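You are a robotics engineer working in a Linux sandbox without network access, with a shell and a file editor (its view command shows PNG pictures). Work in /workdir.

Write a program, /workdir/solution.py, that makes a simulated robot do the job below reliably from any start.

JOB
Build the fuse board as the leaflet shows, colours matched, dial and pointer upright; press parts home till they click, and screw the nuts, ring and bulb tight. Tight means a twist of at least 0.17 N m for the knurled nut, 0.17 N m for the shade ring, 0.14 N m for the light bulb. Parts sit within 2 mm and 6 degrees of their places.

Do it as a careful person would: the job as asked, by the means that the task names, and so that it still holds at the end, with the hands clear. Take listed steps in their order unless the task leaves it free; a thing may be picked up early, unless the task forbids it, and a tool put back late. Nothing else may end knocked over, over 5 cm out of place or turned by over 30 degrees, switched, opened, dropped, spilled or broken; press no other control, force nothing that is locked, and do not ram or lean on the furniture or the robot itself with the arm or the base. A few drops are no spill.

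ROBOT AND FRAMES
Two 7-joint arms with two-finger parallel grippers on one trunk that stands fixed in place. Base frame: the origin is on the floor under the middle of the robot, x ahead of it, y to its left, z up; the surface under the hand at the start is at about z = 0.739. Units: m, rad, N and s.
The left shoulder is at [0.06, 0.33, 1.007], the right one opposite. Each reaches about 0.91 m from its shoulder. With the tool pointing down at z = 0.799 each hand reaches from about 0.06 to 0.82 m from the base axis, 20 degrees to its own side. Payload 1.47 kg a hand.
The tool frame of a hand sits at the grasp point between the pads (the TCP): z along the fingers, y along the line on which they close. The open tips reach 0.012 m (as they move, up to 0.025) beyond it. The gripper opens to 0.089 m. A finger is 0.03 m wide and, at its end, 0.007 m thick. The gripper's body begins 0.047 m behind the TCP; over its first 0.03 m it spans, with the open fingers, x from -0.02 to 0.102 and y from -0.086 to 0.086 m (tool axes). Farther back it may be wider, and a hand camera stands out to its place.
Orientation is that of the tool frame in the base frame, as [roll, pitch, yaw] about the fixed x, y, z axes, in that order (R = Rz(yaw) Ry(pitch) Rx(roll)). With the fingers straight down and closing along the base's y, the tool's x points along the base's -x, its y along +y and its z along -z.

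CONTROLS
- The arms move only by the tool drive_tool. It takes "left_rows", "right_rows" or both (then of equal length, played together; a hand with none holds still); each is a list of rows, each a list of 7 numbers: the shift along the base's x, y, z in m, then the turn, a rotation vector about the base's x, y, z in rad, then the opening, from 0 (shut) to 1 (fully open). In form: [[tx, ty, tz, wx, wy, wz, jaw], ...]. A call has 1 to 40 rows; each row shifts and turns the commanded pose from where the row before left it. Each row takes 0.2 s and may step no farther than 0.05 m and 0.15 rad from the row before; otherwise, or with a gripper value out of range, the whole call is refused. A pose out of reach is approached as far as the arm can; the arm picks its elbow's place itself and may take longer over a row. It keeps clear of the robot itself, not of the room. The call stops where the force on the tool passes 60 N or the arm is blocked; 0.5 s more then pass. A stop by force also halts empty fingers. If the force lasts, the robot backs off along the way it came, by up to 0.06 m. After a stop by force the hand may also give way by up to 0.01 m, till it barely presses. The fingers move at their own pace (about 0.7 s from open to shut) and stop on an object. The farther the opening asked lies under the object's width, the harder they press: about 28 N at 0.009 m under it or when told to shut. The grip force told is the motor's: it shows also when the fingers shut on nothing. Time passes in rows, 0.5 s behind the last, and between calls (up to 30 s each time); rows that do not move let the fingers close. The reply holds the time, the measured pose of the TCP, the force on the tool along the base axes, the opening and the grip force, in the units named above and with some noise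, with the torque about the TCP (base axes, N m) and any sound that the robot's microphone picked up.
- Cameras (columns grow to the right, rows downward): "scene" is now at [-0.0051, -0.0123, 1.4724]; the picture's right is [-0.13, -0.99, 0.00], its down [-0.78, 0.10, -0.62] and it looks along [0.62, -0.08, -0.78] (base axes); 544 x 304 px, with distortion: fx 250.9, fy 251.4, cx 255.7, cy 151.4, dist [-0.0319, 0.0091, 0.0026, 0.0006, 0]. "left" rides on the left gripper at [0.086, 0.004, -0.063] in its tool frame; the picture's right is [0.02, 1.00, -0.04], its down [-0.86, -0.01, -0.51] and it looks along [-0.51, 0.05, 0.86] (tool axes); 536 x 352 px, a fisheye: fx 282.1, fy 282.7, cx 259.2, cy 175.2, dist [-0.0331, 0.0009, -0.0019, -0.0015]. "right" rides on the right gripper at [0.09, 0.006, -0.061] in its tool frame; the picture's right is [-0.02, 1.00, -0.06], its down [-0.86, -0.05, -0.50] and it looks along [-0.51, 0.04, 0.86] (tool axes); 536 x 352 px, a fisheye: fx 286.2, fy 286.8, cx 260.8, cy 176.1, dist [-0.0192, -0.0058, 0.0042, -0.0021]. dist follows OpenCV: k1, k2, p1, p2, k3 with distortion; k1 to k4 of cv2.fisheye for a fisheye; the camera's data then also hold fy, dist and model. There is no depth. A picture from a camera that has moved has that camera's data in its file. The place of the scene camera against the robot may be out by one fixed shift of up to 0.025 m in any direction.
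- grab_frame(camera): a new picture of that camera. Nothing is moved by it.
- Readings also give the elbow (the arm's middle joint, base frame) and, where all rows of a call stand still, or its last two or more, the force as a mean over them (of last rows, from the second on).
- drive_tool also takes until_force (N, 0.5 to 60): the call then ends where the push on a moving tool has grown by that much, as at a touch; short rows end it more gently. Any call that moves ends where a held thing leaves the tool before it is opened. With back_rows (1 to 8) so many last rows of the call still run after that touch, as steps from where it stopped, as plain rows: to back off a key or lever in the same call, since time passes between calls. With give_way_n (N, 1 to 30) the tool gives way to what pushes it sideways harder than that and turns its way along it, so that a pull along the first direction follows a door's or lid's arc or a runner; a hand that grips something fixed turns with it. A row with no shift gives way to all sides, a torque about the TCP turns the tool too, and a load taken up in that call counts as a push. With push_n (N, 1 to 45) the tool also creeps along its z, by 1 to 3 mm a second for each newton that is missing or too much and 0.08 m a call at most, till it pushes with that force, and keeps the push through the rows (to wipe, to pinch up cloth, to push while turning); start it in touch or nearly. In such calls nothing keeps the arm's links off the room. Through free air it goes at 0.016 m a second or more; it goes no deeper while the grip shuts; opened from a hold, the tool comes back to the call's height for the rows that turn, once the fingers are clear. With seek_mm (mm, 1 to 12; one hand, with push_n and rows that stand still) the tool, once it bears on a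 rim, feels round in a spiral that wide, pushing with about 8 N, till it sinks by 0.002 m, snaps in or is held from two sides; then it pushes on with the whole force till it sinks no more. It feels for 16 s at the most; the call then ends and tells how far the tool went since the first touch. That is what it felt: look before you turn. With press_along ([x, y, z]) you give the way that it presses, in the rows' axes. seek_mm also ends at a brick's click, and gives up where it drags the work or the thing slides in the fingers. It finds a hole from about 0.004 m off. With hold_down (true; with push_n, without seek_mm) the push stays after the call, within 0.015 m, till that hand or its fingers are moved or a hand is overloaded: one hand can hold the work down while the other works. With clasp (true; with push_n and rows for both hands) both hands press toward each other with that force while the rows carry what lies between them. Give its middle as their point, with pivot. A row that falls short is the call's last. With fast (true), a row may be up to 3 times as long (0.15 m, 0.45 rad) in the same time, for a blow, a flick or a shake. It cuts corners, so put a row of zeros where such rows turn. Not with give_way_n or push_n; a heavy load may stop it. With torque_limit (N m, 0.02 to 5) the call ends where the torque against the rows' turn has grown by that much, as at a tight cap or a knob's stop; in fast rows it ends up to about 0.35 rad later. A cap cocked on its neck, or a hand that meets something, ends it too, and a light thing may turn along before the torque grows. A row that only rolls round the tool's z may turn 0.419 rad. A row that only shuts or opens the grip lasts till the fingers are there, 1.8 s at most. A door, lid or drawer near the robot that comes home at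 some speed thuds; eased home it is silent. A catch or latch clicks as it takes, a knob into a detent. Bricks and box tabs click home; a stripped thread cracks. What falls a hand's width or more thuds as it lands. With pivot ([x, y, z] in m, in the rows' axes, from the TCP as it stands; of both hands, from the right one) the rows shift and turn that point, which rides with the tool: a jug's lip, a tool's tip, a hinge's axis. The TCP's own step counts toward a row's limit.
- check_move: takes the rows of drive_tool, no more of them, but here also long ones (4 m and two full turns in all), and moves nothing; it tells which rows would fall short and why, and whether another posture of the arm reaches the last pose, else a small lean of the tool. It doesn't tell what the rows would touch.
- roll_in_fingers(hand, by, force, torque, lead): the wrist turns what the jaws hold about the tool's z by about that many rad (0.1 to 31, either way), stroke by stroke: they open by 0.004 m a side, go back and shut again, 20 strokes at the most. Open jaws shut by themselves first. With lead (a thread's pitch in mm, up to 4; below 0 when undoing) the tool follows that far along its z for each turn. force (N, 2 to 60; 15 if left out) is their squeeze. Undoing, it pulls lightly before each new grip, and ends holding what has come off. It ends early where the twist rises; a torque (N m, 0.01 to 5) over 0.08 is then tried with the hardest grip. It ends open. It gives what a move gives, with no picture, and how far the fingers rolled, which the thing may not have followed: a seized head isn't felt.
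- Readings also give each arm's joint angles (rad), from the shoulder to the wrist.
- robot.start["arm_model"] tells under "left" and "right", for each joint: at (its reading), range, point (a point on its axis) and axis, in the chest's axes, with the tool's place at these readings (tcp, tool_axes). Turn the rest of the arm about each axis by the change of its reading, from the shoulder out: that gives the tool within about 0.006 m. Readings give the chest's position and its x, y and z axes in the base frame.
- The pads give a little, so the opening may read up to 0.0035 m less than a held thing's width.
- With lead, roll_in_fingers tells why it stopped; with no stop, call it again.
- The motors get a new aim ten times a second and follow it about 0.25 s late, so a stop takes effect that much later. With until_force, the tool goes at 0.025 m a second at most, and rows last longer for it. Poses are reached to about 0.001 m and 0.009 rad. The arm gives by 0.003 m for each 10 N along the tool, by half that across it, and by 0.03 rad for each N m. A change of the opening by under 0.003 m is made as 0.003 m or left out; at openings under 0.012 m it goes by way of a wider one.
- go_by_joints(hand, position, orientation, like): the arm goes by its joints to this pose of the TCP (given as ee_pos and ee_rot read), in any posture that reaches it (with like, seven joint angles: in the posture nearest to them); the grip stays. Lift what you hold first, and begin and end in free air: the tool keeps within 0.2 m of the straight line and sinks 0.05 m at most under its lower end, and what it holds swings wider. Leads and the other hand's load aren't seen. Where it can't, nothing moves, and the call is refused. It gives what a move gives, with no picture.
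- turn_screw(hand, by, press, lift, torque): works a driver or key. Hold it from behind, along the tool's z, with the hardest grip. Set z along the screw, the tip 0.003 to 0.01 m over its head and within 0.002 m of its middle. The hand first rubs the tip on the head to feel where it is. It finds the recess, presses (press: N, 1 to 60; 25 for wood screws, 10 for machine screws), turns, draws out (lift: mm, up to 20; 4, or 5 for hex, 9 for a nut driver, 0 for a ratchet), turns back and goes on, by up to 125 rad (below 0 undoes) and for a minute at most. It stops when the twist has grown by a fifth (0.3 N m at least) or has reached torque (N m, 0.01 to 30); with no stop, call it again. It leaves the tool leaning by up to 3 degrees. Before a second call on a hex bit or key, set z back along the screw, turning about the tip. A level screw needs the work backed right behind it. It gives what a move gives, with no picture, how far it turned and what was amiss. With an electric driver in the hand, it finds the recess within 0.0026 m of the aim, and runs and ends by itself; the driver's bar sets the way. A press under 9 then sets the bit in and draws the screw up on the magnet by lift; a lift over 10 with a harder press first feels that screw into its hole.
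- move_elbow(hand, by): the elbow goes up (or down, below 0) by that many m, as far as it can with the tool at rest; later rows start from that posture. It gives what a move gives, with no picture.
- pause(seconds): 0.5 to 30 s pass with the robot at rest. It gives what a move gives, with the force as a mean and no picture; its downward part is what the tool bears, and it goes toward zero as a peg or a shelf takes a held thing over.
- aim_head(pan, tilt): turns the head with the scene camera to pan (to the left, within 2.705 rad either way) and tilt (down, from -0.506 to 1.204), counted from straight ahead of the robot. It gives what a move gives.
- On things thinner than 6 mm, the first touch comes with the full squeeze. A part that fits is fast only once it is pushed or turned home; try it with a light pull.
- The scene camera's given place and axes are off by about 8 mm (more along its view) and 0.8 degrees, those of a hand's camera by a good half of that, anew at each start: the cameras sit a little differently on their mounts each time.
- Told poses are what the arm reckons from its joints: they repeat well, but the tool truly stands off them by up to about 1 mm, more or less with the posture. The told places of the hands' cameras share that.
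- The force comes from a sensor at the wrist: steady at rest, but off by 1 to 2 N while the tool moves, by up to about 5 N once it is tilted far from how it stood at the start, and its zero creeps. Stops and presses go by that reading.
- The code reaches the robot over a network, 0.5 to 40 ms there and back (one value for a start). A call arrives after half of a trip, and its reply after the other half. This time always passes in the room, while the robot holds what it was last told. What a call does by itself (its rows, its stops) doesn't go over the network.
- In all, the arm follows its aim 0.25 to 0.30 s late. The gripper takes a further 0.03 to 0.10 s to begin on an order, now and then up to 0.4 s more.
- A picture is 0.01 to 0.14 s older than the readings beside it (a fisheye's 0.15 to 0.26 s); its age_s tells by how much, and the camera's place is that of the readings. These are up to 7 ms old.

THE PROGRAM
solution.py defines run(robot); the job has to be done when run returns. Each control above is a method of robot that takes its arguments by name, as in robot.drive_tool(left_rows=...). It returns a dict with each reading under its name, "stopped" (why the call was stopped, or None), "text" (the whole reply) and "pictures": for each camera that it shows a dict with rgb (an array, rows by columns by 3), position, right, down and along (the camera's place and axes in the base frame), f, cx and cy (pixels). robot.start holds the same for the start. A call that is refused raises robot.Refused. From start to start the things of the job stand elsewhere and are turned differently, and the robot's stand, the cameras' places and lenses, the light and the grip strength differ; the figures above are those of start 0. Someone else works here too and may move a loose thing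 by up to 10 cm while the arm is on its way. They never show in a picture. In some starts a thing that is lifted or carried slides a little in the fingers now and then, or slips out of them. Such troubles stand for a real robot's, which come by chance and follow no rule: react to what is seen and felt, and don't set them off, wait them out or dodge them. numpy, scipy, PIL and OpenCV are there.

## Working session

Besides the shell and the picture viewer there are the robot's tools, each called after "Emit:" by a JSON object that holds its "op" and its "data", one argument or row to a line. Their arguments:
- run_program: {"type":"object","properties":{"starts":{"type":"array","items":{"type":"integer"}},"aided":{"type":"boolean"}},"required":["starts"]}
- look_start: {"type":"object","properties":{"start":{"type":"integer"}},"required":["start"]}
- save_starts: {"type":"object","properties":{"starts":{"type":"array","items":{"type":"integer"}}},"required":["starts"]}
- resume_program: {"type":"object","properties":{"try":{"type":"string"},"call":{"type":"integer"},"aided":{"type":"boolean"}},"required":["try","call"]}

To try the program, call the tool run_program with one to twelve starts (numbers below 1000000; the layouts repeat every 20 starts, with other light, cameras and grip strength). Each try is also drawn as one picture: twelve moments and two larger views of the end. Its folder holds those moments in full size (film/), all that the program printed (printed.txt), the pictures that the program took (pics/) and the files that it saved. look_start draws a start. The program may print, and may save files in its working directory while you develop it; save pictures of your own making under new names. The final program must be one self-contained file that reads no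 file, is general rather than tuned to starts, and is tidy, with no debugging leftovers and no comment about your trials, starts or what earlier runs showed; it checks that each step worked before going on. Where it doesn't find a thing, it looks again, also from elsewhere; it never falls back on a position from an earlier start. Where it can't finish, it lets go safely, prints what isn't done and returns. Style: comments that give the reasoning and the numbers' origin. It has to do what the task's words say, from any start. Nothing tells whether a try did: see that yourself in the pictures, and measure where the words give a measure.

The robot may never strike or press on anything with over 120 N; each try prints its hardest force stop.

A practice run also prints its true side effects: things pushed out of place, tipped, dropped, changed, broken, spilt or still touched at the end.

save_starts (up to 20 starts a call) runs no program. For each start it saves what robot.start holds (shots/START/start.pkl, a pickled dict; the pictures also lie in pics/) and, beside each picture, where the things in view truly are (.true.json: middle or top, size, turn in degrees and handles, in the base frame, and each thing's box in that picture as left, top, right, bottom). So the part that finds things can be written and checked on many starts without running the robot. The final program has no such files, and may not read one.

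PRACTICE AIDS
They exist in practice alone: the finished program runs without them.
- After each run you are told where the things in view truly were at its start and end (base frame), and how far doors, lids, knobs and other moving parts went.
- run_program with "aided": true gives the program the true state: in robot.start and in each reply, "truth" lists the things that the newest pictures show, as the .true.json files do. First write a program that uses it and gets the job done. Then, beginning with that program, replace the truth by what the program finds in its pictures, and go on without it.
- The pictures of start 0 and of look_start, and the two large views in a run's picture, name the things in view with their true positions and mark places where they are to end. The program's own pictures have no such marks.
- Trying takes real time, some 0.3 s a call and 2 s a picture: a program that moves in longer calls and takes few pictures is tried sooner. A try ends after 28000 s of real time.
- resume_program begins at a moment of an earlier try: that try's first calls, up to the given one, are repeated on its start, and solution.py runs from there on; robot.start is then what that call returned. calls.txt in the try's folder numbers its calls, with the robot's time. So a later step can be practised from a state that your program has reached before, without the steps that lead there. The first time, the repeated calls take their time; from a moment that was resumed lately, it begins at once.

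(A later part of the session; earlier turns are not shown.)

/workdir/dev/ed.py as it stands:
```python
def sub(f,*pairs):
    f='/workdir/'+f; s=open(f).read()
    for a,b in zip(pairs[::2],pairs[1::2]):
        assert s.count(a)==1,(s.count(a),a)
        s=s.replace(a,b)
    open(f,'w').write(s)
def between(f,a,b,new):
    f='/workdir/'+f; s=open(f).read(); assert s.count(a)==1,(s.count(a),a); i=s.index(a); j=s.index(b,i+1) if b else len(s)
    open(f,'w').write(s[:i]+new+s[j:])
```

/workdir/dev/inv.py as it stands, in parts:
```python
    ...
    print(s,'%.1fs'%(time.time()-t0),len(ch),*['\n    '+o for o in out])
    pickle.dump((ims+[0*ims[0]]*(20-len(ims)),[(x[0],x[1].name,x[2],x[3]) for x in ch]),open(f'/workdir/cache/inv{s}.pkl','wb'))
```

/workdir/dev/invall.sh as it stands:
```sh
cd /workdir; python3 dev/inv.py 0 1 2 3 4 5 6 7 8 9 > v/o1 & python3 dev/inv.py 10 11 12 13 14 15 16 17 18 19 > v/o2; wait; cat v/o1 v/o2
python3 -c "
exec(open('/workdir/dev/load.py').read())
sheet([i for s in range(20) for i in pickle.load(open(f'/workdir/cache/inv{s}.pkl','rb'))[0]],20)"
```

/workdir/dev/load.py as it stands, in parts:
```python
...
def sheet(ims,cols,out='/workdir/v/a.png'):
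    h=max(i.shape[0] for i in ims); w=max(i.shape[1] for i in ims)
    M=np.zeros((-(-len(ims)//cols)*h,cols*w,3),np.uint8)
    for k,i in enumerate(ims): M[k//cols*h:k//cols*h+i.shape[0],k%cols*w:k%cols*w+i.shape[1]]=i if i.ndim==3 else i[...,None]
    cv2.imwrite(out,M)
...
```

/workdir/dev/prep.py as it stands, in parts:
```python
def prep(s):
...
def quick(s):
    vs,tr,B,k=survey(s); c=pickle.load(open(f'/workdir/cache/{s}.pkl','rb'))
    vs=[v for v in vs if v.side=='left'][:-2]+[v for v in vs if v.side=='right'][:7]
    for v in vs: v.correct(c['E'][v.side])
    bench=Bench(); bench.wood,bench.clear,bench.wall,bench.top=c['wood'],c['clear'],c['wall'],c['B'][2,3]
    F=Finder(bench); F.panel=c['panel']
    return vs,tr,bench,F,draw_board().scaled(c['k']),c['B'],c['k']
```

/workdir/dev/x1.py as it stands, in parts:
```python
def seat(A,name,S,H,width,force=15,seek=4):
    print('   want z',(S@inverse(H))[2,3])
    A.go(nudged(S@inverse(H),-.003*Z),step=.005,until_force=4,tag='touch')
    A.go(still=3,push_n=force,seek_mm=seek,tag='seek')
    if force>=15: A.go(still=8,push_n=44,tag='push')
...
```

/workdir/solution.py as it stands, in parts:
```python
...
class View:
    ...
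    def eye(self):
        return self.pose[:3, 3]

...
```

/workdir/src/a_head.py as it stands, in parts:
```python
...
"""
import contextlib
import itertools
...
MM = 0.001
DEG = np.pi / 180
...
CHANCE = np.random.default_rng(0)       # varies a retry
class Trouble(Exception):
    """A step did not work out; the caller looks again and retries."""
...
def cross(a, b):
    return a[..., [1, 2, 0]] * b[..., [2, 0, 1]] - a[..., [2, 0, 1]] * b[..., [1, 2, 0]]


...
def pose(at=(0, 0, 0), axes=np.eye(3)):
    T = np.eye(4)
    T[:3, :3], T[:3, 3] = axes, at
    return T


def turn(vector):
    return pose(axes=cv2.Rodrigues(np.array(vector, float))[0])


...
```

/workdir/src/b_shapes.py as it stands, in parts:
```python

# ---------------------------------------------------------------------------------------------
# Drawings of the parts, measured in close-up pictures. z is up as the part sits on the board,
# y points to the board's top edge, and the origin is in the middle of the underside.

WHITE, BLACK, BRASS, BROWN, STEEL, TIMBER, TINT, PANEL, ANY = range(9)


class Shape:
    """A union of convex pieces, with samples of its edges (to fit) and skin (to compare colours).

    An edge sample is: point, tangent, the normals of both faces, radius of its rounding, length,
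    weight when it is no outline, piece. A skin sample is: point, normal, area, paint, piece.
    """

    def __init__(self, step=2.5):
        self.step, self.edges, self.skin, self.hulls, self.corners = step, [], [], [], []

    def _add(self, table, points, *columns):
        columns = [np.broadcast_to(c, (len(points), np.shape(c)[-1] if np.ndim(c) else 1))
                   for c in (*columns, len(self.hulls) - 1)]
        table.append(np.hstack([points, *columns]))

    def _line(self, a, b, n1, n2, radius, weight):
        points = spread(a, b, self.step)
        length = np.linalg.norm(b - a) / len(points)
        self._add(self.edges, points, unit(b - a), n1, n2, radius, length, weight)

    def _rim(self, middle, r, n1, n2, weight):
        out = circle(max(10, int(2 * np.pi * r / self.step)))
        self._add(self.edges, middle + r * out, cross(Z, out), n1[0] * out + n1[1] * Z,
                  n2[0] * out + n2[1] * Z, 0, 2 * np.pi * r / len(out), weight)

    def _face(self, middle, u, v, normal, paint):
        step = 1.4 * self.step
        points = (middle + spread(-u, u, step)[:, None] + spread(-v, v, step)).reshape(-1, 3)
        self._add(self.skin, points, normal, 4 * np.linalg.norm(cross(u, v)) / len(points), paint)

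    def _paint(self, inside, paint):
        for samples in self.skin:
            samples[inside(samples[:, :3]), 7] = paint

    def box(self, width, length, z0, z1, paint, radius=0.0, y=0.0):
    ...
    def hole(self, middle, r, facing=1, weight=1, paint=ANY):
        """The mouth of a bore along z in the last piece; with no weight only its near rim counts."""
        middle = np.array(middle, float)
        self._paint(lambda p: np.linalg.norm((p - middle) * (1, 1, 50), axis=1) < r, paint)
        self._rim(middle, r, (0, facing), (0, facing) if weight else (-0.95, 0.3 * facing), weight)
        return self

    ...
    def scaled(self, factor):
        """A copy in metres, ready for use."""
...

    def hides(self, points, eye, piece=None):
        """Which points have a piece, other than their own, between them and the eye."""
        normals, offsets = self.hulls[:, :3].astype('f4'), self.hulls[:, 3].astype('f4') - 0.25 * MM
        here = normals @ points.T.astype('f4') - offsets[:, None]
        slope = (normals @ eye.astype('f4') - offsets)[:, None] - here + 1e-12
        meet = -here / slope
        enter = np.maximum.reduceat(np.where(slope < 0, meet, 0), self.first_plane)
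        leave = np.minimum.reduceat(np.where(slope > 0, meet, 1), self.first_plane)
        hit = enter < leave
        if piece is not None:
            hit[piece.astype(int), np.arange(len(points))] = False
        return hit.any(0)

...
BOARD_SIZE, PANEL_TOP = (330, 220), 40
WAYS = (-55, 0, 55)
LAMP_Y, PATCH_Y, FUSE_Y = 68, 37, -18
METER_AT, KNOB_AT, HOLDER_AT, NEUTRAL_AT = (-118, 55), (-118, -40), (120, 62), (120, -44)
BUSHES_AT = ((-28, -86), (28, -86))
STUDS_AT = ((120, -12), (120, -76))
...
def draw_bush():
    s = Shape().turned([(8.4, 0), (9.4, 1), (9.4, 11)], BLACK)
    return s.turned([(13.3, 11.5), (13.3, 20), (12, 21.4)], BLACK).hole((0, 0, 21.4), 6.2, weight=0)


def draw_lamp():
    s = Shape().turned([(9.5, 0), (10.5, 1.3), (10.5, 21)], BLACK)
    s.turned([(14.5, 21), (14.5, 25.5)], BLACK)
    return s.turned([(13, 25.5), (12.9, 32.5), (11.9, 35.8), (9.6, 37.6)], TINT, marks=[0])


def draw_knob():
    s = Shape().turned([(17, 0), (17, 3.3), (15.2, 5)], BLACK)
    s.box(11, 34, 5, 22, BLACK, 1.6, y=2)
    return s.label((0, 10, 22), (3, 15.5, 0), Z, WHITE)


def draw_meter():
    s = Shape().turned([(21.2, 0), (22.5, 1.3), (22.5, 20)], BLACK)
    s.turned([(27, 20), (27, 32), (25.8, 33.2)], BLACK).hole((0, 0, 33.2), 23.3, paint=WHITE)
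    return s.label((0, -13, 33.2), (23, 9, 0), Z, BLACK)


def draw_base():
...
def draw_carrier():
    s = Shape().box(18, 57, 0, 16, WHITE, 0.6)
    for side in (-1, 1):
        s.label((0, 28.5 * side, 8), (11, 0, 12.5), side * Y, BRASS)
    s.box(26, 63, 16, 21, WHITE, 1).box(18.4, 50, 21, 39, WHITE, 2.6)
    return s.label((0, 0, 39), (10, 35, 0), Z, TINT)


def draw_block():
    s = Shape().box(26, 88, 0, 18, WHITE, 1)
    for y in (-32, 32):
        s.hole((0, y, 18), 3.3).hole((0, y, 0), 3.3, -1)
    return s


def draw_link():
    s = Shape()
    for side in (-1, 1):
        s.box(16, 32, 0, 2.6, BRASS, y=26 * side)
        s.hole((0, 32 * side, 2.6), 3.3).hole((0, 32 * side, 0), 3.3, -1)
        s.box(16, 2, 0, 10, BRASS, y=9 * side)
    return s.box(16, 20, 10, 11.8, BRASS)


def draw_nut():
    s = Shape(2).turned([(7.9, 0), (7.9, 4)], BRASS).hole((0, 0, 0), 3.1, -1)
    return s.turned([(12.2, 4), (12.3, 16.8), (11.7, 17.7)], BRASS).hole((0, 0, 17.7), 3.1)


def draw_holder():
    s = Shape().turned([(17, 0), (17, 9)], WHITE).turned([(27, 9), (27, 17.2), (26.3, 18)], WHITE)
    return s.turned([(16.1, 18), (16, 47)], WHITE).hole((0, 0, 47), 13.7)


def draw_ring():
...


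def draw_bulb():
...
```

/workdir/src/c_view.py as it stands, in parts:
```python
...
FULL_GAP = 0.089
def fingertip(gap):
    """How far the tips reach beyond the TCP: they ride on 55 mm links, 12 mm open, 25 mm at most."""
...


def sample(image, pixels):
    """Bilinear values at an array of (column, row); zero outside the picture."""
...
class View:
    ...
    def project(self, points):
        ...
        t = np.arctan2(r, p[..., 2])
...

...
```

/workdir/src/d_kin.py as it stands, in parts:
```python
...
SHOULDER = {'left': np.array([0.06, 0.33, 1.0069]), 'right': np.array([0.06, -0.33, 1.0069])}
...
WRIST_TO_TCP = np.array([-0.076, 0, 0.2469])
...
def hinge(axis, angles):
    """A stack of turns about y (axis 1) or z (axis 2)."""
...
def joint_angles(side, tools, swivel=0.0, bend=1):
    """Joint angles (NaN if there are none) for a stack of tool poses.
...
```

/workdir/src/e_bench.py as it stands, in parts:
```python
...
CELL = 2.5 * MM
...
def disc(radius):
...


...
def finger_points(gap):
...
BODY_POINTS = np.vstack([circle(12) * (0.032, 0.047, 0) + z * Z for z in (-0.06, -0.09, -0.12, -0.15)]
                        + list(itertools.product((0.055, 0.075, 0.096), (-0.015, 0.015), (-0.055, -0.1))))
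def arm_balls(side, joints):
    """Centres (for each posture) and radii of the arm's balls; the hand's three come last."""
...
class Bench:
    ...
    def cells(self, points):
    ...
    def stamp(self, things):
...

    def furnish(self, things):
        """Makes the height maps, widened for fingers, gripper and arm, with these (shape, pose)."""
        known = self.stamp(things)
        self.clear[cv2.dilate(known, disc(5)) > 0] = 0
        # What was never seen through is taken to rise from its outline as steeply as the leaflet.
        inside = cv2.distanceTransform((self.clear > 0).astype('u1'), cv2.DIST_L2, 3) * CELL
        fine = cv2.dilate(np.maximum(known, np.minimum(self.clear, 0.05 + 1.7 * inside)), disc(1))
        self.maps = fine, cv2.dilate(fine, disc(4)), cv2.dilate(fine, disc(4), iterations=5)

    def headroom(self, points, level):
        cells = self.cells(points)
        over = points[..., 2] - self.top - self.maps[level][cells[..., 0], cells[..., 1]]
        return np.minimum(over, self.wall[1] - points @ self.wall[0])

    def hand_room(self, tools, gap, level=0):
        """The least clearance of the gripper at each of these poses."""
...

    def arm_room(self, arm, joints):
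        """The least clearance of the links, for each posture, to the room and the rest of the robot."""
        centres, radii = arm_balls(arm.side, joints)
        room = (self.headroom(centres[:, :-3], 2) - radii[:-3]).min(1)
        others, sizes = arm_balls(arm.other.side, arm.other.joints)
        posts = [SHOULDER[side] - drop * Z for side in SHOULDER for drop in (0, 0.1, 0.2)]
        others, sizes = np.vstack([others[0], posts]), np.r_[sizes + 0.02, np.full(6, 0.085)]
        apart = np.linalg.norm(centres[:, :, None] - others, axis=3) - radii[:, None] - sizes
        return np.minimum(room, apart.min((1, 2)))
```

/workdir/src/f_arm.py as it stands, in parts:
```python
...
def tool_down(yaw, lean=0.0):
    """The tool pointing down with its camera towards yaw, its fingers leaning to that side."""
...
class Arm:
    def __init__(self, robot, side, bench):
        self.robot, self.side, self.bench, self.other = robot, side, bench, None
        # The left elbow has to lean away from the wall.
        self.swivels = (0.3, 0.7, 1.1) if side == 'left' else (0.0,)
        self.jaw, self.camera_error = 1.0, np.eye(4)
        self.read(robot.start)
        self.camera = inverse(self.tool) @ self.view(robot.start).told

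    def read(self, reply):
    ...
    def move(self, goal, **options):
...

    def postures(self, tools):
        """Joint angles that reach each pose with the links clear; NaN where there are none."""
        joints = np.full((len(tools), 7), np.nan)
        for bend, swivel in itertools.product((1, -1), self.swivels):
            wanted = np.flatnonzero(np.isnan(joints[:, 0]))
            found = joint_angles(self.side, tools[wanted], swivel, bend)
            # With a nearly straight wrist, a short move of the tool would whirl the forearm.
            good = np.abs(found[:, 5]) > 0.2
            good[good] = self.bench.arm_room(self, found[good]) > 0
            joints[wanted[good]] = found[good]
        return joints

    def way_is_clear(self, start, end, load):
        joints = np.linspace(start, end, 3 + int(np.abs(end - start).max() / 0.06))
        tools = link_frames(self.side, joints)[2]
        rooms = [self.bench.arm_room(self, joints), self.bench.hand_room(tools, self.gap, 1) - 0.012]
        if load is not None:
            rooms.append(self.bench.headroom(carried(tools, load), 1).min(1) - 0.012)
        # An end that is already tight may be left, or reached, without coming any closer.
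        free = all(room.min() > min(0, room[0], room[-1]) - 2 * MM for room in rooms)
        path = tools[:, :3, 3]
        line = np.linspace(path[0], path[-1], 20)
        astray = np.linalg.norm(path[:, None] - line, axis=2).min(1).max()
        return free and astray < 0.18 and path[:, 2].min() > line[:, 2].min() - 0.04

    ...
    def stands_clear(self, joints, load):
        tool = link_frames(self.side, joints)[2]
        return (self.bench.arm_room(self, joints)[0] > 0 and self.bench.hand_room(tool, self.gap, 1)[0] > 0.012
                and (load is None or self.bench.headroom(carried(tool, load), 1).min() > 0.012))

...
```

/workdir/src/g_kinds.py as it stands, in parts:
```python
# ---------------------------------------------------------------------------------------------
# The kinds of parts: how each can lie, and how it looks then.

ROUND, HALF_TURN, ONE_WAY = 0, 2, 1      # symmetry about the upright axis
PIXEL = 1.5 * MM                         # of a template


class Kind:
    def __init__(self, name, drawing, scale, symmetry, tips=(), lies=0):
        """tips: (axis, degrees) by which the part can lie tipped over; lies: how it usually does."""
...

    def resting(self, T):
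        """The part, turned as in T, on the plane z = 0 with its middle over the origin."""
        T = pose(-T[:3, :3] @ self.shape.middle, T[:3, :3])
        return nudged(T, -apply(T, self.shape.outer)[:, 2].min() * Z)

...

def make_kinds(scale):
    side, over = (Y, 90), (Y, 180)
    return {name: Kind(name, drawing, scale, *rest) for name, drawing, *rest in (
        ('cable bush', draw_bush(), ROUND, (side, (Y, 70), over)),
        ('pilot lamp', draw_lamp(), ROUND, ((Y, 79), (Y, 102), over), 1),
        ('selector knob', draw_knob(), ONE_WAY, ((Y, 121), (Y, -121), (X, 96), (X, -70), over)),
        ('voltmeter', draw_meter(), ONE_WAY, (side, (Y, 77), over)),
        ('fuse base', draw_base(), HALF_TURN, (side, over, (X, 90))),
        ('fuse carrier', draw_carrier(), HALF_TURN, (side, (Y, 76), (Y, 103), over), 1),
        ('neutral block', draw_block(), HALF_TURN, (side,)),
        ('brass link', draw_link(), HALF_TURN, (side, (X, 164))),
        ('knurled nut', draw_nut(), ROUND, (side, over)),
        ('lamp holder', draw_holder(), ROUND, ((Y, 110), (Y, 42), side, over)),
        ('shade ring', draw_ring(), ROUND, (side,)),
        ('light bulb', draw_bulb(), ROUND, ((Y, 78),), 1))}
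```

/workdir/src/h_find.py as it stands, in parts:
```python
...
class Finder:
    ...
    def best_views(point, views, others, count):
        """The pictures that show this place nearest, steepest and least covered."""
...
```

View /workdir/v/a.png

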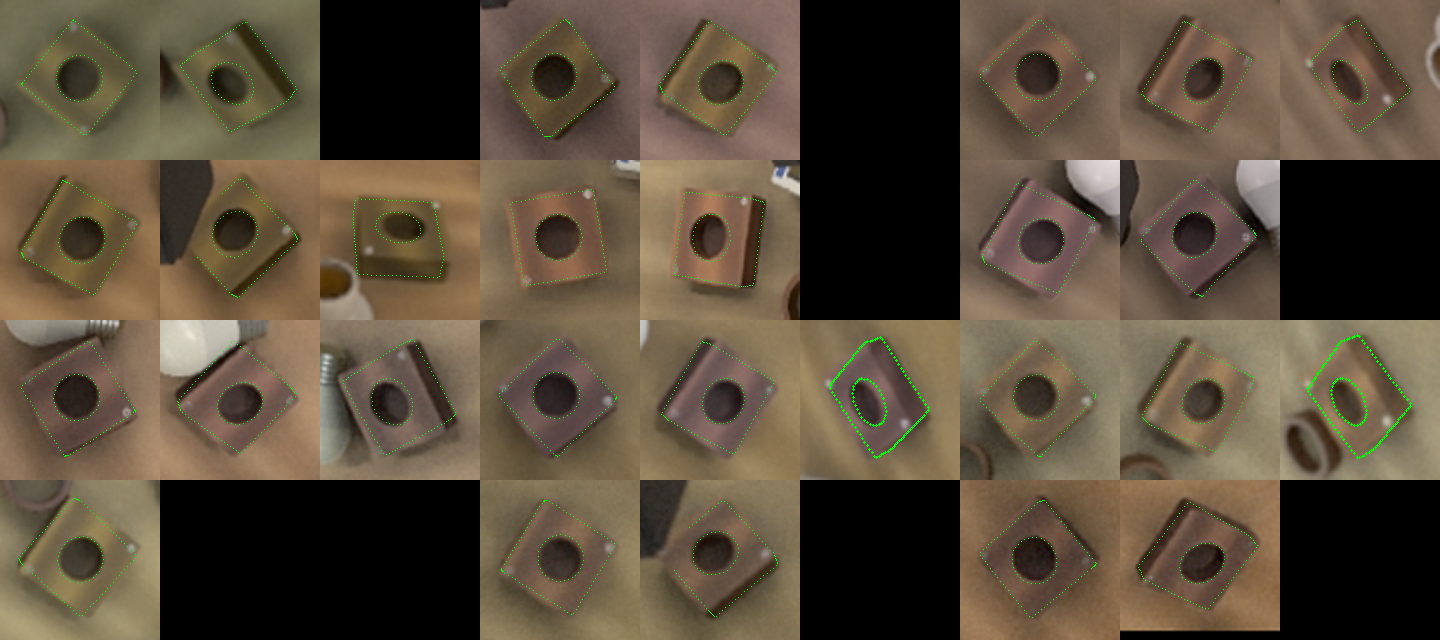

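```bash
cd /workdir/dev && python3 - <<'E'
from ed import *
sub('src/b_shapes.py','''    def hides(self, points, eye, piece=None):''','''    def join(self, other, T):
        """Adds the pieces of another scaled shape, which sits at T."""
        for name, vectors in (('edges', (3, 6, 9)), ('skin', (3,))):
            samples = getattr(other, name).copy()
            samples[:, :3], samples[:, -1] = apply(T, samples[:, :3]), samples[:, -1] + len(self.corners)
            for i in vectors:
                samples[:, i:i + 3] = samples[:, i:i + 3] @ T[:3, :3].T
            setattr(self, name, np.vstack([getattr(self, name), samples]))
        normals = other.hulls[:, :3] @ T[:3, :3].T
        self.first_plane = np.r_[self.first_plane, other.first_plane + len(self.hulls)]
        self.hulls = np.vstack([self.hulls, np.c_[normals, other.hulls[:, 3] + normals @ T[:3, 3]]])
        self.corners += [apply(T, corners) for corners in other.corners]

    def hides(self, points, eye, piece=None):''',
"s.hole((0, 32 * side, 2.6), 3.3).hole((0, 32 * side, 0), 3.3, -1)","s.hole((0, 32 * side, 2.6), 3.3).hole((0, 32 * side, 0), 3.3, -1)")
open('/workdir/src/b_shapes.py','a').write('''

def draw_stand():
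    return Shape().box(52, 52, 0, 19, TIMBER, 1.5).hole((0, 0, 19), 13.5, paint=BLACK)
''')
f='src/g_kinds.py'
between(f,'# The kinds of parts','    def resting','''# The kinds of parts: how each can lie, how it looks then, and how it can be held.

ROUND, HALF_TURN, ONE_WAY = 0, 2, 1      # symmetry about the upright axis
PIXEL = 1.5 * MM                         # of a template


class Pinch:
    """All ways for the pads to close on a part along one axis, as tool poses in the part's frame."""

    def __init__(self, shape, axis, width, middle):
        cloud = np.vstack([shape.edges[:, :3], shape.skin[:, :3]])
        across = (cloud - middle) @ axis
        wider = cloud[np.abs(across) > width / 2 + 0.5 * MM]
        faces = [cloud[np.abs(across - side * width / 2) < 0.16 * MM] for side in (-1, 1)]
        x, tip = np.mgrid[-10:10.1:2.5, -12:16.1:1].reshape(2, -1, 1) * MM
        down = X if axis[2] else -Z
        tools, costs, leans = [], [], []
        for number, (y, lean) in enumerate(itertools.product((axis, -axis), np.arange(0, 360, 7.5) * DEG)):
            frame = pose(middle, np.c_[cross(y, down), y, down]) @ turn(lean * Y)
            # How far the points reach in from the edges of a pad, which is 30 mm wide.
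            foul, *holds = (np.minimum(15 * MM - np.abs(p[:, 0] - x), tip - p[:, 2]).max(1, initial=-1) / MM
                            for p in (apply(inverse(frame), points) for points in (wider, *faces)))
            hold = np.minimum(*holds)
            good = (hold > 3.5) & (foul < -1.2)
            shifts = np.tile(np.eye(4), (good.sum(), 1, 1))
            shifts[:, 0, 3:], shifts[:, 2, 3:] = x[good], tip[good] - fingertip(width)
            tools.append(frame @ shifts)
            costs.append(0.02 * (10 - hold[good]).clip(0) ** 2 + (12 * abs(x) + 6 * abs(tip - 4 * MM))[good, 0])
            leans.append(np.full(good.sum(), number))
        order = np.argsort(np.concatenate(costs))
        self.tools, self.costs, self.leans = (np.concatenate(a)[order] for a in (tools, costs, leans))
        self.width = width


class Kind:
    def __init__(self, name, drawing, scale, symmetry, pinches, tips, lies=0):
        """pinches: (axis, width, middle) of the places where the part can be held.

        tips: (axis, degrees) by which it can lie tipped over; lies: how it usually does.
        """
        self.name, self.shape, self.symmetry, self.lies = name, drawing.scaled(scale), symmetry, lies
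        self.tinted = (self.shape.skin[:, 7] == TINT).any()
        self.height = 2 * self.shape.middle[2]
        self.rests = [self.resting(turn(axis * angle * DEG)) for axis, angle in ((Z, 0), *tips)]
        self.pinches = [Pinch(self.shape, axis, width * scale * MM, middle * scale * MM)
                        for axis, width, middle in pinches]
        self.templates = {}

''')
between(f,'def make_kinds',None,'''def make_kinds(scale):
    side, over = (Y, 90), (Y, 180)
    return {name: Kind(name, drawing, scale, *rest) for name, drawing, *rest in (
        (BUSH, draw_bush(), ROUND, [(Y, 26.6, 16 * Z), (Z, 21.4, 10.7 * Z)], [side, (Y, 70), over]),
        (LAMP, draw_lamp(), ROUND, [(Y, 29, 23 * Z), (Y, 25.9, 30 * Z), (Z, 37.6, 18.8 * Z)],
         [(Y, 79), (Y, 102), over], 1),
        (KNOB, draw_knob(), ONE_WAY, [(X, 11, 13 * Z), (Y, 34, 2 * Y + 13 * Z), (Y, 36, Y + 8 * Z), (X, 34, 2 * Z)],
         [(Y, 121), (Y, -121), (X, 96), (X, -70), over]),
        (METER, draw_meter(), ONE_WAY, [(Y, 54, 26 * Z), (Y, 45, 10 * Z)], [side, (Y, 77), over]),
        (BASE, draw_base(), HALF_TURN, [(X, 32, 19 * Z), (Y, 78, 14 * Z), (Z, 28.2, 14.1 * Z)],
         [side, over, (X, 90)]),
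        (CARRIER, draw_carrier(), HALF_TURN, [(X, 18.4, 29 * Z), (Y, 63, 18.5 * Z), (Z, 39, 19.5 * Z)],
         [side, (Y, 76), (Y, 103), over], 1),
        (BLOCK, draw_block(), HALF_TURN, [(X, 26, 9 * Z), (Z, 18, 9 * Z)], [side]),
        (LINK, draw_link(), HALF_TURN, [(X, 16, 6 * Z)], [side, (X, 164)]),
        (NUT, draw_nut(), ROUND, [(Y, 24.5, 11 * Z), (Z, 17.7, 8.85 * Z)], [side, over]),
        (HOLDER, draw_holder(), ROUND, [(Y, 32.1, 35 * Z), (Y, 54, 13 * Z)], [(Y, 110), (Y, 42), side, over]),
        (RING, draw_ring(), ROUND, [(Y, 42.5, 8 * Z)], [side]),
        (BULB, draw_bulb(), ROUND, [(Y, 44.9, 51 * Z)], [(Y, 78)], 1),
        (STAND, draw_stand(), HALF_TURN, [], []))}
''')
sub(f,"PIXEL = 1.5 * MM                         # of a template\n","""PIXEL = 1.5 * MM                         # of a template
BUSH, LAMP, KNOB, METER = 'cable bush', 'pilot lamp', 'selector knob', 'voltmeter'
BASE, CARRIER, BLOCK, LINK = 'fuse base', 'fuse carrier', 'neutral block', 'brass link'
NUT, HOLDER, RING, BULB, STAND = 'knurled nut', 'lamp holder', 'shade ring', 'light bulb', 'bulb stand'
""")

f='src/e_bench.py'
between(f,'    def furnish','    def headroom','''    def vacate(self, things):
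        self.clear[cv2.dilate(self.stamp(things), disc(5)) > 0] = 0

    def furnish(self, things, taken=()):
        """Makes the height maps, widened for fingers, gripper and arm, with these (shape, pose).

        taken: things that are about to be picked up, and so are in nobody's way.
        """
        known = self.stamp(things)
        unknown = np.where(cv2.dilate(known + self.stamp(taken), disc(5)) > 0, 0, self.clear)
        # What was never seen through is taken to rise from its outline as steeply as the leaflet.
        inside = cv2.distanceTransform((unknown > 0).astype('u1'), cv2.DIST_L2, 3) * CELL
        fine = cv2.dilate(np.maximum(known, np.minimum(unknown, 0.05 + 1.7 * inside)), disc(1))
        self.maps = fine, cv2.dilate(fine, disc(4)), cv2.dilate(fine, disc(4), iterations=5)

    def free_spots(self, radius):
        """Roomy places to set a part down: handy for the left arm, for the right, and for both."""
        grid = self.grid(1)
        room = cv2.distanceTransform((self.maps[0] == 0).astype('u1'), cv2.DIST_L2, 5) * CELL - radius
        awkward = [np.abs(np.linalg.norm((grid - at)[..., :2], axis=2) - 0.42) for at in SHOULDER.values()]
        walled = (grid @ self.wall[0] - self.wall[1] + 0.25).clip(0)
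        worth = room.clip(None, 0.07) - (room < 0.02) - 0.2 * walled - 0.03 * np.abs(grid[..., 1])
        best = {(worth - 0.8 * a ** 2).argmax() for a in (*awkward, np.maximum(*awkward))}
        return grid.reshape(-1, 3)[sorted(best)]

''')
sub(f,"def arm_room(self, arm, joints):","def arm_room(self, arm, joints, other_joints):","arm_balls(arm.other.side, arm.other.joints)","arm_balls(arm.other.side, other_joints)")

f='src/f_arm.py'
between(f,'    def postures','    def way_is_clear','''    def postures(self, tools, rise=0.0):
        """Joint angles for each pose raised by rise, from where the arm can go straight down to it.

        They are NaN where there are none that keep the links clear. The other arm counts as parked.
        """
        joints = np.full((len(tools), 7), np.nan)
        for bend, swivel in itertools.product((1, -1), self.swivels):
            wanted, below = np.flatnonzero(np.isnan(joints[:, 0])), None
            for height in sorted({0, rise}):
                found = joint_angles(self.side, pose(height * Z) @ tools[wanted], swivel, bend)
                # With a nearly straight wrist, a short move of the tool would whirl the forearm.
                good = np.abs(found[:, 5]) > 0.2
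                if below is not None:
                    good &= np.abs(found - below).max(1) < 0.7
                good[good] = self.bench.arm_room(self, found[good], self.other.parked) > 0
                wanted, below = wanted[good], found[good]
            joints[wanted] = below
        return joints

''')
sub(f,"rooms = [self.bench.arm_room(self, joints), self.bench.hand_room(tools, self.gap, 1) - 0.012]","rooms = [self.bench.arm_room(self, joints, self.other.joints), self.bench.hand_room(tools, self.gap, 1) - 0.012]",
"self.bench.arm_room(self, joints)[0] > 0","self.bench.arm_room(self, joints, self.other.joints)[0] > 0",
"        self.camera = inverse","        self.parked = self.joints\n        self.camera = inverse")
open('/workdir/src/i_plan.py','w').write('''

# ---------------------------------------------------------------------------------------------
# The leaflet's steps, and how to bring a part to its seat.

PRESS, SCREW = 'press', 'screw'

# places: on the panel. home: height of the part's underside over the panel when it is home.
# entry: how far above home it meets the rim or the pegs. floor: how far above its underside the
# fingers must keep. finish: PRESS with the fingers this far apart, or SCREW on with this pitch.
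Step = collections.namedtuple('Step', 'name places home entry floor finish measure')
STEPS = (Step(BUSH, BUSHES_AT, -11.5, 11.5, 11.5, PRESS, 0),
         Step(LAMP, [(x, LAMP_Y) for x in WAYS], -21, 21, 21, PRESS, 0),
         Step(KNOB, [KNOB_AT], 0, 11.5, 0, PRESS, 0),
         Step(METER, [METER_AT], -20, 20, 20, PRESS, 42),
         Step(BASE, [(x, FUSE_Y) for x in WAYS], 0, 10, 0, PRESS, 19),
         Step(CARRIER, [(x, FUSE_Y) for x in WAYS], 12.2, 16, 16, PRESS, 0),
         Step(BLOCK, [NEUTRAL_AT], 0, 29, 0, PRESS, 0),
         Step(LINK, [NEUTRAL_AT], 18, 11, 0, PRESS, 0),
         Step(NUT, STUDS_AT, 20.6, 8.4, 8.6, SCREW, 1.25),
         Step(HOLDER, [HOLDER_AT], -9, 9, 9, PRESS, 19),
         Step(RING, [HOLDER_AT], 9, 29, 1, SCREW, 3),
         Step(BULB, [HOLDER_AT], 19, 19, 19, SCREW, 3.6))

RISE = 0.08                 # the tool comes down from, and leaves to, this height
SLACK = 0.012               # the open fingers stand so much wider than the part
SPINS = hinge(2, np.arange(24) * 15 * DEG)

# The arm takes the part at the tool pose pick, with this opening, and lets it go at drop;
# seat is the number of the seat that it goes to, or None where it is set down on the bench.
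Move = collections.namedtuple('Move', 'cost arm pick drop width opening seat')


class Part:
    def __init__(self, kind, colour, T, ground):
        self.kind, self.colour, self.pose, self.ground = kind, colour, T, ground

    @property
    def spot(self):
        return np.r_[apply(self.pose, self.kind.shape.middle)[:2], self.ground]


class Stage:
    """Poses of a part that differ only in place and heading, and what each costs from there on.

    The fingers keep above ground; the tool leans by max_lean at most, at lean_cost for each rad^2.
    """

    def __init__(self, poses, ground, costs=0.0, max_lean=65 * DEG, lean_cost=0.8, slack=SLACK, focus=None):
        self.poses, self.ground, self.costs = poses, ground, costs + np.zeros(len(poses))
        self.max_lean, self.lean_cost, self.slack, self.focus = max_lean, lean_cost, slack, focus


class Planner:
    """Works back from the seats: upright on the bench, before that on its side, before that as it lies.

    A part is set down on the way if it has to be turned up, handed to the other arm or held anew.
    Costs count in such extra moves.
    """

    def __init__(self, arms, bench, kind, step, seats, floor, focus):
        self.arms, self.bench, self.kind = arms, bench, kind
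        self.cylinder = kind.symmetry == ROUND or kind.name == METER
        self.twins = SPINS if self.cylinder else SPINS[::24 // kind.symmetry]
        # Nuts and ring are turned as they are held. The bulb can't stand on the bench, so it is
        # set into the holder with the tool leaning, and held anew there.
        leaning = (85 * DEG, 0.3) if kind.name == BULB else (3 * DEG, 0) if step.finish == SCREW else (35 * DEG, 4)
        poses = (np.array(seats)[:, None] @ self.twins).reshape(-1, 4, 4)
        self.stages = [Stage(poses, seats[0][2, 3] + floor, 0, *leaning, slack=0.006, focus=focus)]

    def grips(self, pinch, stages):
        """For each lean, the best grip that suits both stages, and its cost."""
        good, costs = True, pinch.costs
        points = np.vstack([finger_points(pinch.width)[:20], BODY_POINTS])
        margins = np.r_[np.full(20, 1.8 * MM), np.full(len(BODY_POINTS), 14 * MM)]
        for stage in stages:
            up = stage.poses[0][2] @ pinch.tools
            lean = np.arccos(-up[:, 2].clip(-1, 1))
            good = good & (lean < stage.max_lean) & (np.abs(up[:, 1]) < 0.26)
            good[good] = (up[good, :3] @ points.T + up[good, 3:] - margins).min(1) > stage.ground
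            costs = costs + stage.lean_cost * lean ** 2 + 2 * np.abs(up[:, 1])
        chosen = np.flatnonzero(good)[np.unique(pinch.leans[good], return_index=True)[1]]
        return pinch.tools[chosen], costs[chosen]

    def efforts(self, arm, stage, grips, width):
        """What it costs the arm to have each grip (rows) on each of the stage's poses (columns)."""
        tools = (stage.poses @ grips[:, None]).reshape(-1, 4, 4)
        costs, opening = np.tile(stage.costs, len(grips)), min(FULL_GAP, width + stage.slack)
        flange = tools[:, :3, 3] - WRIST_TO_TCP[2] * tools[:, :3, 2]
        free = np.isfinite(costs) & (np.linalg.norm(flange - SHOULDER[arm.side], axis=1) < 0.725)
        free[free] = self.bench.hand_room(tools[free], opening) > 0.5 * MM
        tools, costs[~free] = tools[free], np.inf
        joints = arm.postures(tools, RISE)
        costs[free] += (0.25 * (self.bench.hand_room(tools, opening, 1) < 0)
                        + 2 * (1.1 - joints[:, 3]).clip(0) ** 2 + (np.abs(joints[:, 6]) - 2.5).clip(0)
                        + 0.5 * (0.6 - joints[:, 5]).clip(0, 0.6) + 0.04 * np.abs(joints - arm.joints).max(1))
        if stage.focus is not None:
            costs[free] += 1.5 * np.linalg.norm(((tools @ arm.camera)[:, :3, 3] - stage.focus)[:, :2], axis=1)
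        return np.nan_to_num(costs, nan=np.inf, posinf=np.inf).reshape(len(grips), -1)

    def moves(self, start, end):
        """The cheapest move from each of one stage's poses to the next stage."""
        best = [Move(np.inf, *[None] * 6)] * len(start.poses)
        for pinch in self.kind.pinches:
            grips, costs = self.grips(pinch, (start, end))
            for arm in self.arms if len(grips) and pinch.width < FULL_GAP - 4 * MM else ():
                taking = self.efforts(arm, start, grips, pinch.width) + costs[:, None]
                usable = np.flatnonzero(np.isfinite(taking).any(1))
                usable = usable[np.argsort(taking[usable].min(1))[:16]]
                if not len(usable):
                    continue
                leaving = self.efforts(arm, end, grips[usable], pinch.width)
                # The voltmeter can be taken from any side, but has to arrive with its dial upright.
                paired = self.kind.name == METER and end is self.stages[0]
                ends = np.arange(len(start.poses))[None] % 24 if paired else leaving.argmin(1)[:, None]
                totals = taking[usable] + np.take_along_axis(leaving, ends, 1)
                for i, g in enumerate(totals.argmin(0)):
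                    if totals[g, i] < best[i].cost:
                        j, grip = np.broadcast_to(ends, totals.shape)[g, i], grips[usable[g]]
                        best[i] = Move(totals[g, i], arm, start.poses[i] @ grip, end.poses[j] @ grip, pinch.width,
                                       min(FULL_GAP, pinch.width + start.slack),
                                       j // len(self.twins) if end is self.stages[0] else None)
        return best

    def stage(self, number, rest):
        if number == len(self.stages):
            spots = np.array([pose(at) for at in self.bench.free_spots(self.kind.shape.radius)])
            spins = SPINS if self.kind.name == METER else SPINS[::2]
            stage = Stage((spots[:, None] @ spins @ rest).reshape(-1, 4, 4), self.bench.top)
            stage.costs = 1 + np.array([move.cost for move in self.moves(stage, self.stages[-1])])
            self.stages.append(stage)
        return self.stages[number]

    def next_move(self, part, may_seat=True, jitter=0.0):
        kind, upright = self.kind, part.pose[2, 2] > 0.98
        poses = pose(part.spot) @ SPINS @ pose(-part.spot) @ part.pose
        period = 24 // len(self.twins) if abs(part.pose[2, 2]) > 0.98 else 24
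        askew = np.abs((np.arange(24) + period // 2) % period - period // 2) * 15
        noise = jitter * CHANCE.random(24)
        square = Stage(poses, part.ground, np.where(askew == 0, noise, np.inf))
        # Wide open fingers can also take a part askew: it turns as they close. That extends the reach.
        rough = Stage(poses, part.ground, np.where((askew > 0) & (askew <= 45), 1 + askew / 30 + noise, np.inf),
                      slack=0.055)
        rests = [None, *kind.rests[kind.name == BULB:2]]
        if not upright and abs(part.pose[2] @ kind.rests[1][2] - part.pose[2, 3] * kind.rests[1][2, 3]) < 0.9:
            rests.append(kind.resting(part.pose))
        best = Move(np.inf, *[None] * 6)
        for number, rest in enumerate(rests[:2] if upright else rests):
            if number and best.cost < self.stages[number - 1].costs.min() + (1.5 if upright else 2.2):
                break
            if number or (may_seat and (upright or kind.name == BULB)):
                for start in (square, rough) if number else (square,):
                    if best.cost > start.costs.min() + self.stage(number, rest).costs.min():
                        best = min(best, *self.moves(start, self.stages[number]), key=lambda move: move.cost)
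        if best.arm is None:
            raise Trouble(f'no way to take the {kind.name}')
        return best
''')
sub('src/a_head.py','import contextlib','import collections\nimport contextlib')
E
cd .. && sed -i "s/len(ims))/len(ims))/; s/(20-len(ims))/(21-len(ims))/" dev/inv.py && sed -i 's/\[0\]\],20)/[0]],21)/' dev/invall.sh && bash dev/invall.sh | grep -v "marked fuse carrier"
cat > dev/plan_test.py <<'E'
exec(open('/workdir/dev/load.py').read()); exec(open('/workdir/dev/prep.py').read())
class FR:
    def __init__(s,n): s.start=pickle.load(open(f'/workdir/shots/{n}/start.pkl','rb'))
for s in map(int,sys.argv[1:]):
    vs,tr,bench,F,board,B,k=quick(s); t0=time.time(); kinds=make_kinds(k); t1=time.time()
    parts=[Part(kinds[n],c,T,bench.top) for m,n,c,T in pickle.load(open(f'/workdir/cache/inv{s}.pkl','rb'))[1]]
    L,R=arms=[Arm(FR(s),sd,bench) for sd in ('left','right')]; L.other,R.other=R,L
    bench.furnish([(board,B)])
    for a in (R,L):
        q=a.postures(np.array([pose((.3,np.sign(SHOULDER[a.side][1])*y,1.08))@tool_down(0) for y in (.48,.42,.36,.3,.24)])); a.joints=a.parked=q[~np.isnan(q[:,0])][0]
    out=[]
    for st in STEPS:
        for at,p in zip(st.places,[p for p in parts if p.kind.name==st.name]):
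            loc=pose(np.array([*at,PANEL_TOP+st.home])*k*MM); parts.remove(p); txt=st.name.split()[-1]+':'
            for i in range(6):
                bench.furnish([(board,B)]+[(q.kind.shape,q.pose) for q in parts],[(p.kind.shape,p.pose)])
                try: m=Planner(arms,bench,p.kind,st,[B@loc],st.floor*k*MM,B[:3,3]).next_move(p)
                except Trouble: txt+=' FAIL%s seat %.3f'%(p.spot[:2].round(2),min(np.linalg.norm(((B@loc)[:3,3]-sh)[:2]) for sh in SHOULDER.values())); break
                lean=lambda T:np.arccos(min(1,-T[2,2]))/DEG*np.sign(T[2,0]+1e-6)
                txt+=' %s%.0f>%.0f'%(m.arm.side[0],lean(m.pick),lean(m.drop))+('*' if m.opening>m.width+.02 else '')
                bench.vacate([(p.kind.shape,p.pose)])
                if m.seat is not None: break
                T=m.drop@inverse(m.pick)@p.pose
                p.pose=T
            board.join(p.kind.shape,loc); out.append(txt)
    print(s,'%.1f %.0fs'%(t1-t0,time.time()-t1),' | '.join(o for o in out if not o.endswith((': l0>0',': r0>0'))),flush=True)
E
python3 dev/plan_test.py 0 1 2 > v/o1 & python3 dev/plan_test.py 3 4 5 > v/o2; wait; cat v/o1 v/o2
```

```text
0 8.6s 21 
    bulb stand 0.44 mg 0.02  (array([0.41, 0.47, 0.99]), array([0.83, 0.31, 0.63]), array([ 0.19, -0.53]))
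1 9.7s 21 
2 10.3s 21 
    shade ring 0.36 mg 0.08  (array([0.37, 0.48, 0.72]), array([0.29, 0.28, 0.96]), array([0.65, 0.45]))
3 9.4s 21 
4 9.7s 21 
5 10.0s 21 
6 10.9s 21 
7 10.3s 21 
8 10.9s 21 
    fuse base 0.53 mg 0.10 ('red', 'red-marked fuse base', 7)  
9 9.3s 21 
10 9.4s 21 
11 10.0s 21 
12 9.0s 21 
13 9.7s 21 
14 10.4s 21 
    brass link 0.49 mg 0.05  (array([0.46, 0.52, 1.  ]), array([0.46, 0.45, 0.94]), array([0.73, 0.01])) 
    knurled nut 0.59 mg 0.06  (array([0.54, 0.63, 1.  ]), array([0.4 , 0.69, 0.93]), array([ 0.74, -0.38])) 
    bulb stand 0.40 mg 0.03  (array([0.23, 0.56, 0.93]), array([0.59, 0.43, 0.55]), array([ 1.03, -0.51]))
15 9.5s 21 
16 9.9s 21
17 9.1s 21 
    neutral block 0.77 mg 0.15 (None, 'neutral block', 6) 
18 10.1s 21 
19 9.6s 21 
0 0.6 3s bush: r30>30 r0>0 | lamp: l32>32 r-34>45 r8>8 | lamp: l-19>60 r7>8 | lamp: l-19>60 r0>0 | voltmeter: r-15>-15 | base: l8>8 | carrier: l30>30 r-38>52 r0>0 | carrier: l0>0 r-38>52 r0>0 | carrier: r-38>52 r0>0 | block: r8>8 | nut: r30>30 r0>0 | holder: r-8>-8 | bulb: r40>-38
1 0.6 2s lamp: r41>-38 l0>0 | lamp: l-27>52 l0>0 | lamp: l41>-38 r-8>-8 | base: l8>8 | base: l8>8 | carrier: r23>23 r-38>52 r0>0 | carrier: l-38>52 r0>0 | carrier: r52>-38 r0>0 | holder: r-8>-8 | bulb: FAIL[ 0.92 -0.31] seat 0.695
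2 0.6 4s bush: r23>23 | lamp: l-3>-3 r-34>45 l0>0 | lamp: r-34>45 l-8>-8 | lamp: l-4>-4 r-34>45 l-7>-8 | knob: r-8>-8 | voltmeter: l8>8 | base: l-8>-8 | base: l-8>-8 | carrier: r52>-38* r15>-15 r8>8 | carrier: l23>23 r-38>52 r0>0 | carrier: r0>0 r-38>52 r0>0 | holder: r-15>-15 | ring: FAIL[ 0.74 -0.84] seat 0.729 | bulb: r12>12 r41>-38
3 0.6 3s bush: r8>8 | lamp: l-11>-11 r-34>45 l7>8 | lamp: l-34>45 r-8>-8 | lamp: l-19>60 r0>0 | knob: r-15>-15 | voltmeter: l-8>-8 | base: l8>8 | base: r8>8 | carrier: l15>15 r52>-38 l0>0 | carrier: r0>0 r-38>52 r0>0 | carrier: l52>-38 r0>0 | ring: FAIL[0.75 0.09] seat 0.634 | bulb: l-18>60
4 0.6 3s bush: r15>15 | lamp: l41>-38* FAIL[ 0.33 -0.03] seat 0.671 | lamp: l41>-38 r0>0 | lamp: FAIL[0.76 0.01] seat 0.686 | carrier: l-38>52 r0>0 | carrier: l-38>52 r0>0 | carrier: r0>0 r-38>52 r0>0 | link: l8>8 | bulb: r33>-45
5 0.6 3s bush: r-8>-8 | lamp: r-34>45 r0>0 | lamp: l41>-38 r0>0 | lamp: l-4>-4 r-34>45 r0>0 | voltmeter: l-38>-38 l0>0 | carrier: l0>0 r-38>52 r0>0 | carrier: r-38>52 r0>0 | carrier: r-30>60 r0>0 | block: r15>15 | nut: l0>0 r0>0 | holder: r15>15 | bulb: r33>-45
```

```bash
cd /workdir/dev && python3 - <<'E'
from ed import *
f='src/i_plan.py'
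sub(f,"""# The arm takes the part at the tool pose pick, with this opening, and lets it go at drop;
# seat is the number of the seat that it goes to, or None where it is set down on the bench.
Move = collections.namedtuple('Move', 'cost arm pick drop width opening seat')""","""# The arm takes the part at the tool pose pick, with this opening, and lets it go at drop. held is
# the part's pose in the tool's frame; seat the number of its seat, or None if it goes on the bench.
Move = collections.namedtuple('Move', 'cost arm pick drop held width opening seat')
NO_MOVE = Move(np.inf, *[None] * 7)""",
"best = [Move(np.inf, *[None] * 6)] * len","best = [NO_MOVE] * len","best = Move(np.inf, *[None] * 6)","best = NO_MOVE",
"""end.poses[j] @ grip, pinch.width,
                                       min(FULL_GAP, pinch.width + start.slack),""","""end.poses[j] @ grip, inverse(grip),
                                       pinch.width, min(FULL_GAP, pinch.width + start.slack),""",
"""            raise Trouble(f'no way to take the {kind.name}')
""","""            raise Trouble(f'no way to take the {kind.name}')
        if kind.name == METER and upright:
            return best._replace(held=inverse(best.pick) @ part.pose)
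""")
sub('dev/plan_test.py',"T=m.drop@inverse(m.pick)@p.pose","T=m.drop@m.held","(p.spot[:2].round(2),min(","(np.r_[p.spot[:2],min(np.linalg.norm((p.spot-sh)[:2]) for sh in SHOULDER.values())].round(2),min(",
"if not o.endswith((': l0>0',': r0>0'))","if 'FAIL' in o or '*' in o or o.count('>')>3")
E
cd ..; python3 dev/plan_test.py 0 1 2 3 4 5 6 7 8 9 > v/o1 & python3 dev/plan_test.py 10 11 12 13 14 15 16 17 18 19 > v/o2; wait; cat v/o1 v/o2
```

```text
0 0.6 3s 
1 0.6 2s bulb: FAIL[ 0.92 -0.31  0.86] seat 0.695
2 0.6 3s carrier: r52>-38* r8>8 | ring: FAIL[ 0.74 -0.84  0.85] seat 0.729
3 0.6 3s ring: FAIL[0.75 0.09 0.73] seat 0.634
4 0.6 2s lamp: l41>-38* l0>0 | lamp: FAIL[0.76 0.01 0.77] seat 0.686
5 0.6 3s 
6 0.6 2s lamp: FAIL[ 0.83 -0.02  0.83] seat 0.750 | ring: FAIL[ 0.73 -0.29  0.67] seat 0.750
7 0.6 3s nut: FAIL[ 0.84 -0.26  0.78] seat 0.505 | bulb: r3>3* r33>-45
8 0.6 3s lamp: FAIL[0.75 0.37 0.69] seat 0.606 | bulb: r5>5* r-25>52
9 0.6 3s 
10 0.6 3s 
11 0.6 2s ring: FAIL[ 0.45 -0.06  0.48] seat 0.732
12 0.6 3s bulb: r-26>-25* r-18>60
13 0.6 3s 
14 0.6 3s bulb: r-20>-20* r33>-45
15 0.6 2s bulb: FAIL[ 0.87 -0.49  0.83] seat 0.683
16 0.6 3s 
17 0.6 3s 
18 0.6 2s base: l38>38* r0>0
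19 0.6 4s ring: FAIL[0.43 0.01 0.48] seat 0.739
```

```bash
cd /workdir && cat > t.py <<'E'
exec(open('/workdir/dev/load.py').read()); exec(open('/workdir/dev/prep.py').read())
ims=[]
for s,x,y in ((1,.92,-.31),(3,.75,.09),(4,.76,.01),(6,.83,-.02),(7,.84,-.26),(8,.75,.37),(15,.87,-.49)):
    vs,tr,bench,F,board,B,k=quick(s); kinds=make_kinds(k)
    th=[(board,B)]+[(kinds[n].shape,T) for m,n,c,T in pickle.load(open(f'/workdir/cache/inv{s}.pkl','rb'))[1]]
    bench.furnish(th); p=np.array([x,y,bench.top+.015])
    g=p+np.insert(np.moveaxis(np.mgrid[.17:-.17:340j,.17:-.17:340j],0,-1),2,0,-1)
    v=F.best_views(p,vs,th[:1],1)[0]; im=sample(v.rgb,v.project(g))[...,::-1].copy(); im=(255*(im/255)**.7).astype('u1')
    c=bench.cells(g); h=bench.maps[0][c[...,0],c[...,1]]; h[g@bench.wall[0]>bench.wall[1]]=.3
    cv2.putText(im,str(s),(3,14),0,.5,(0,255,0),1)
    ims+=[im,cv2.applyColorMap((h*2000).clip(0,255).astype('u1'),cv2.COLORMAP_JET)]
sheet(ims,4)
E
python3 t.py
```

```text
(no output)
```

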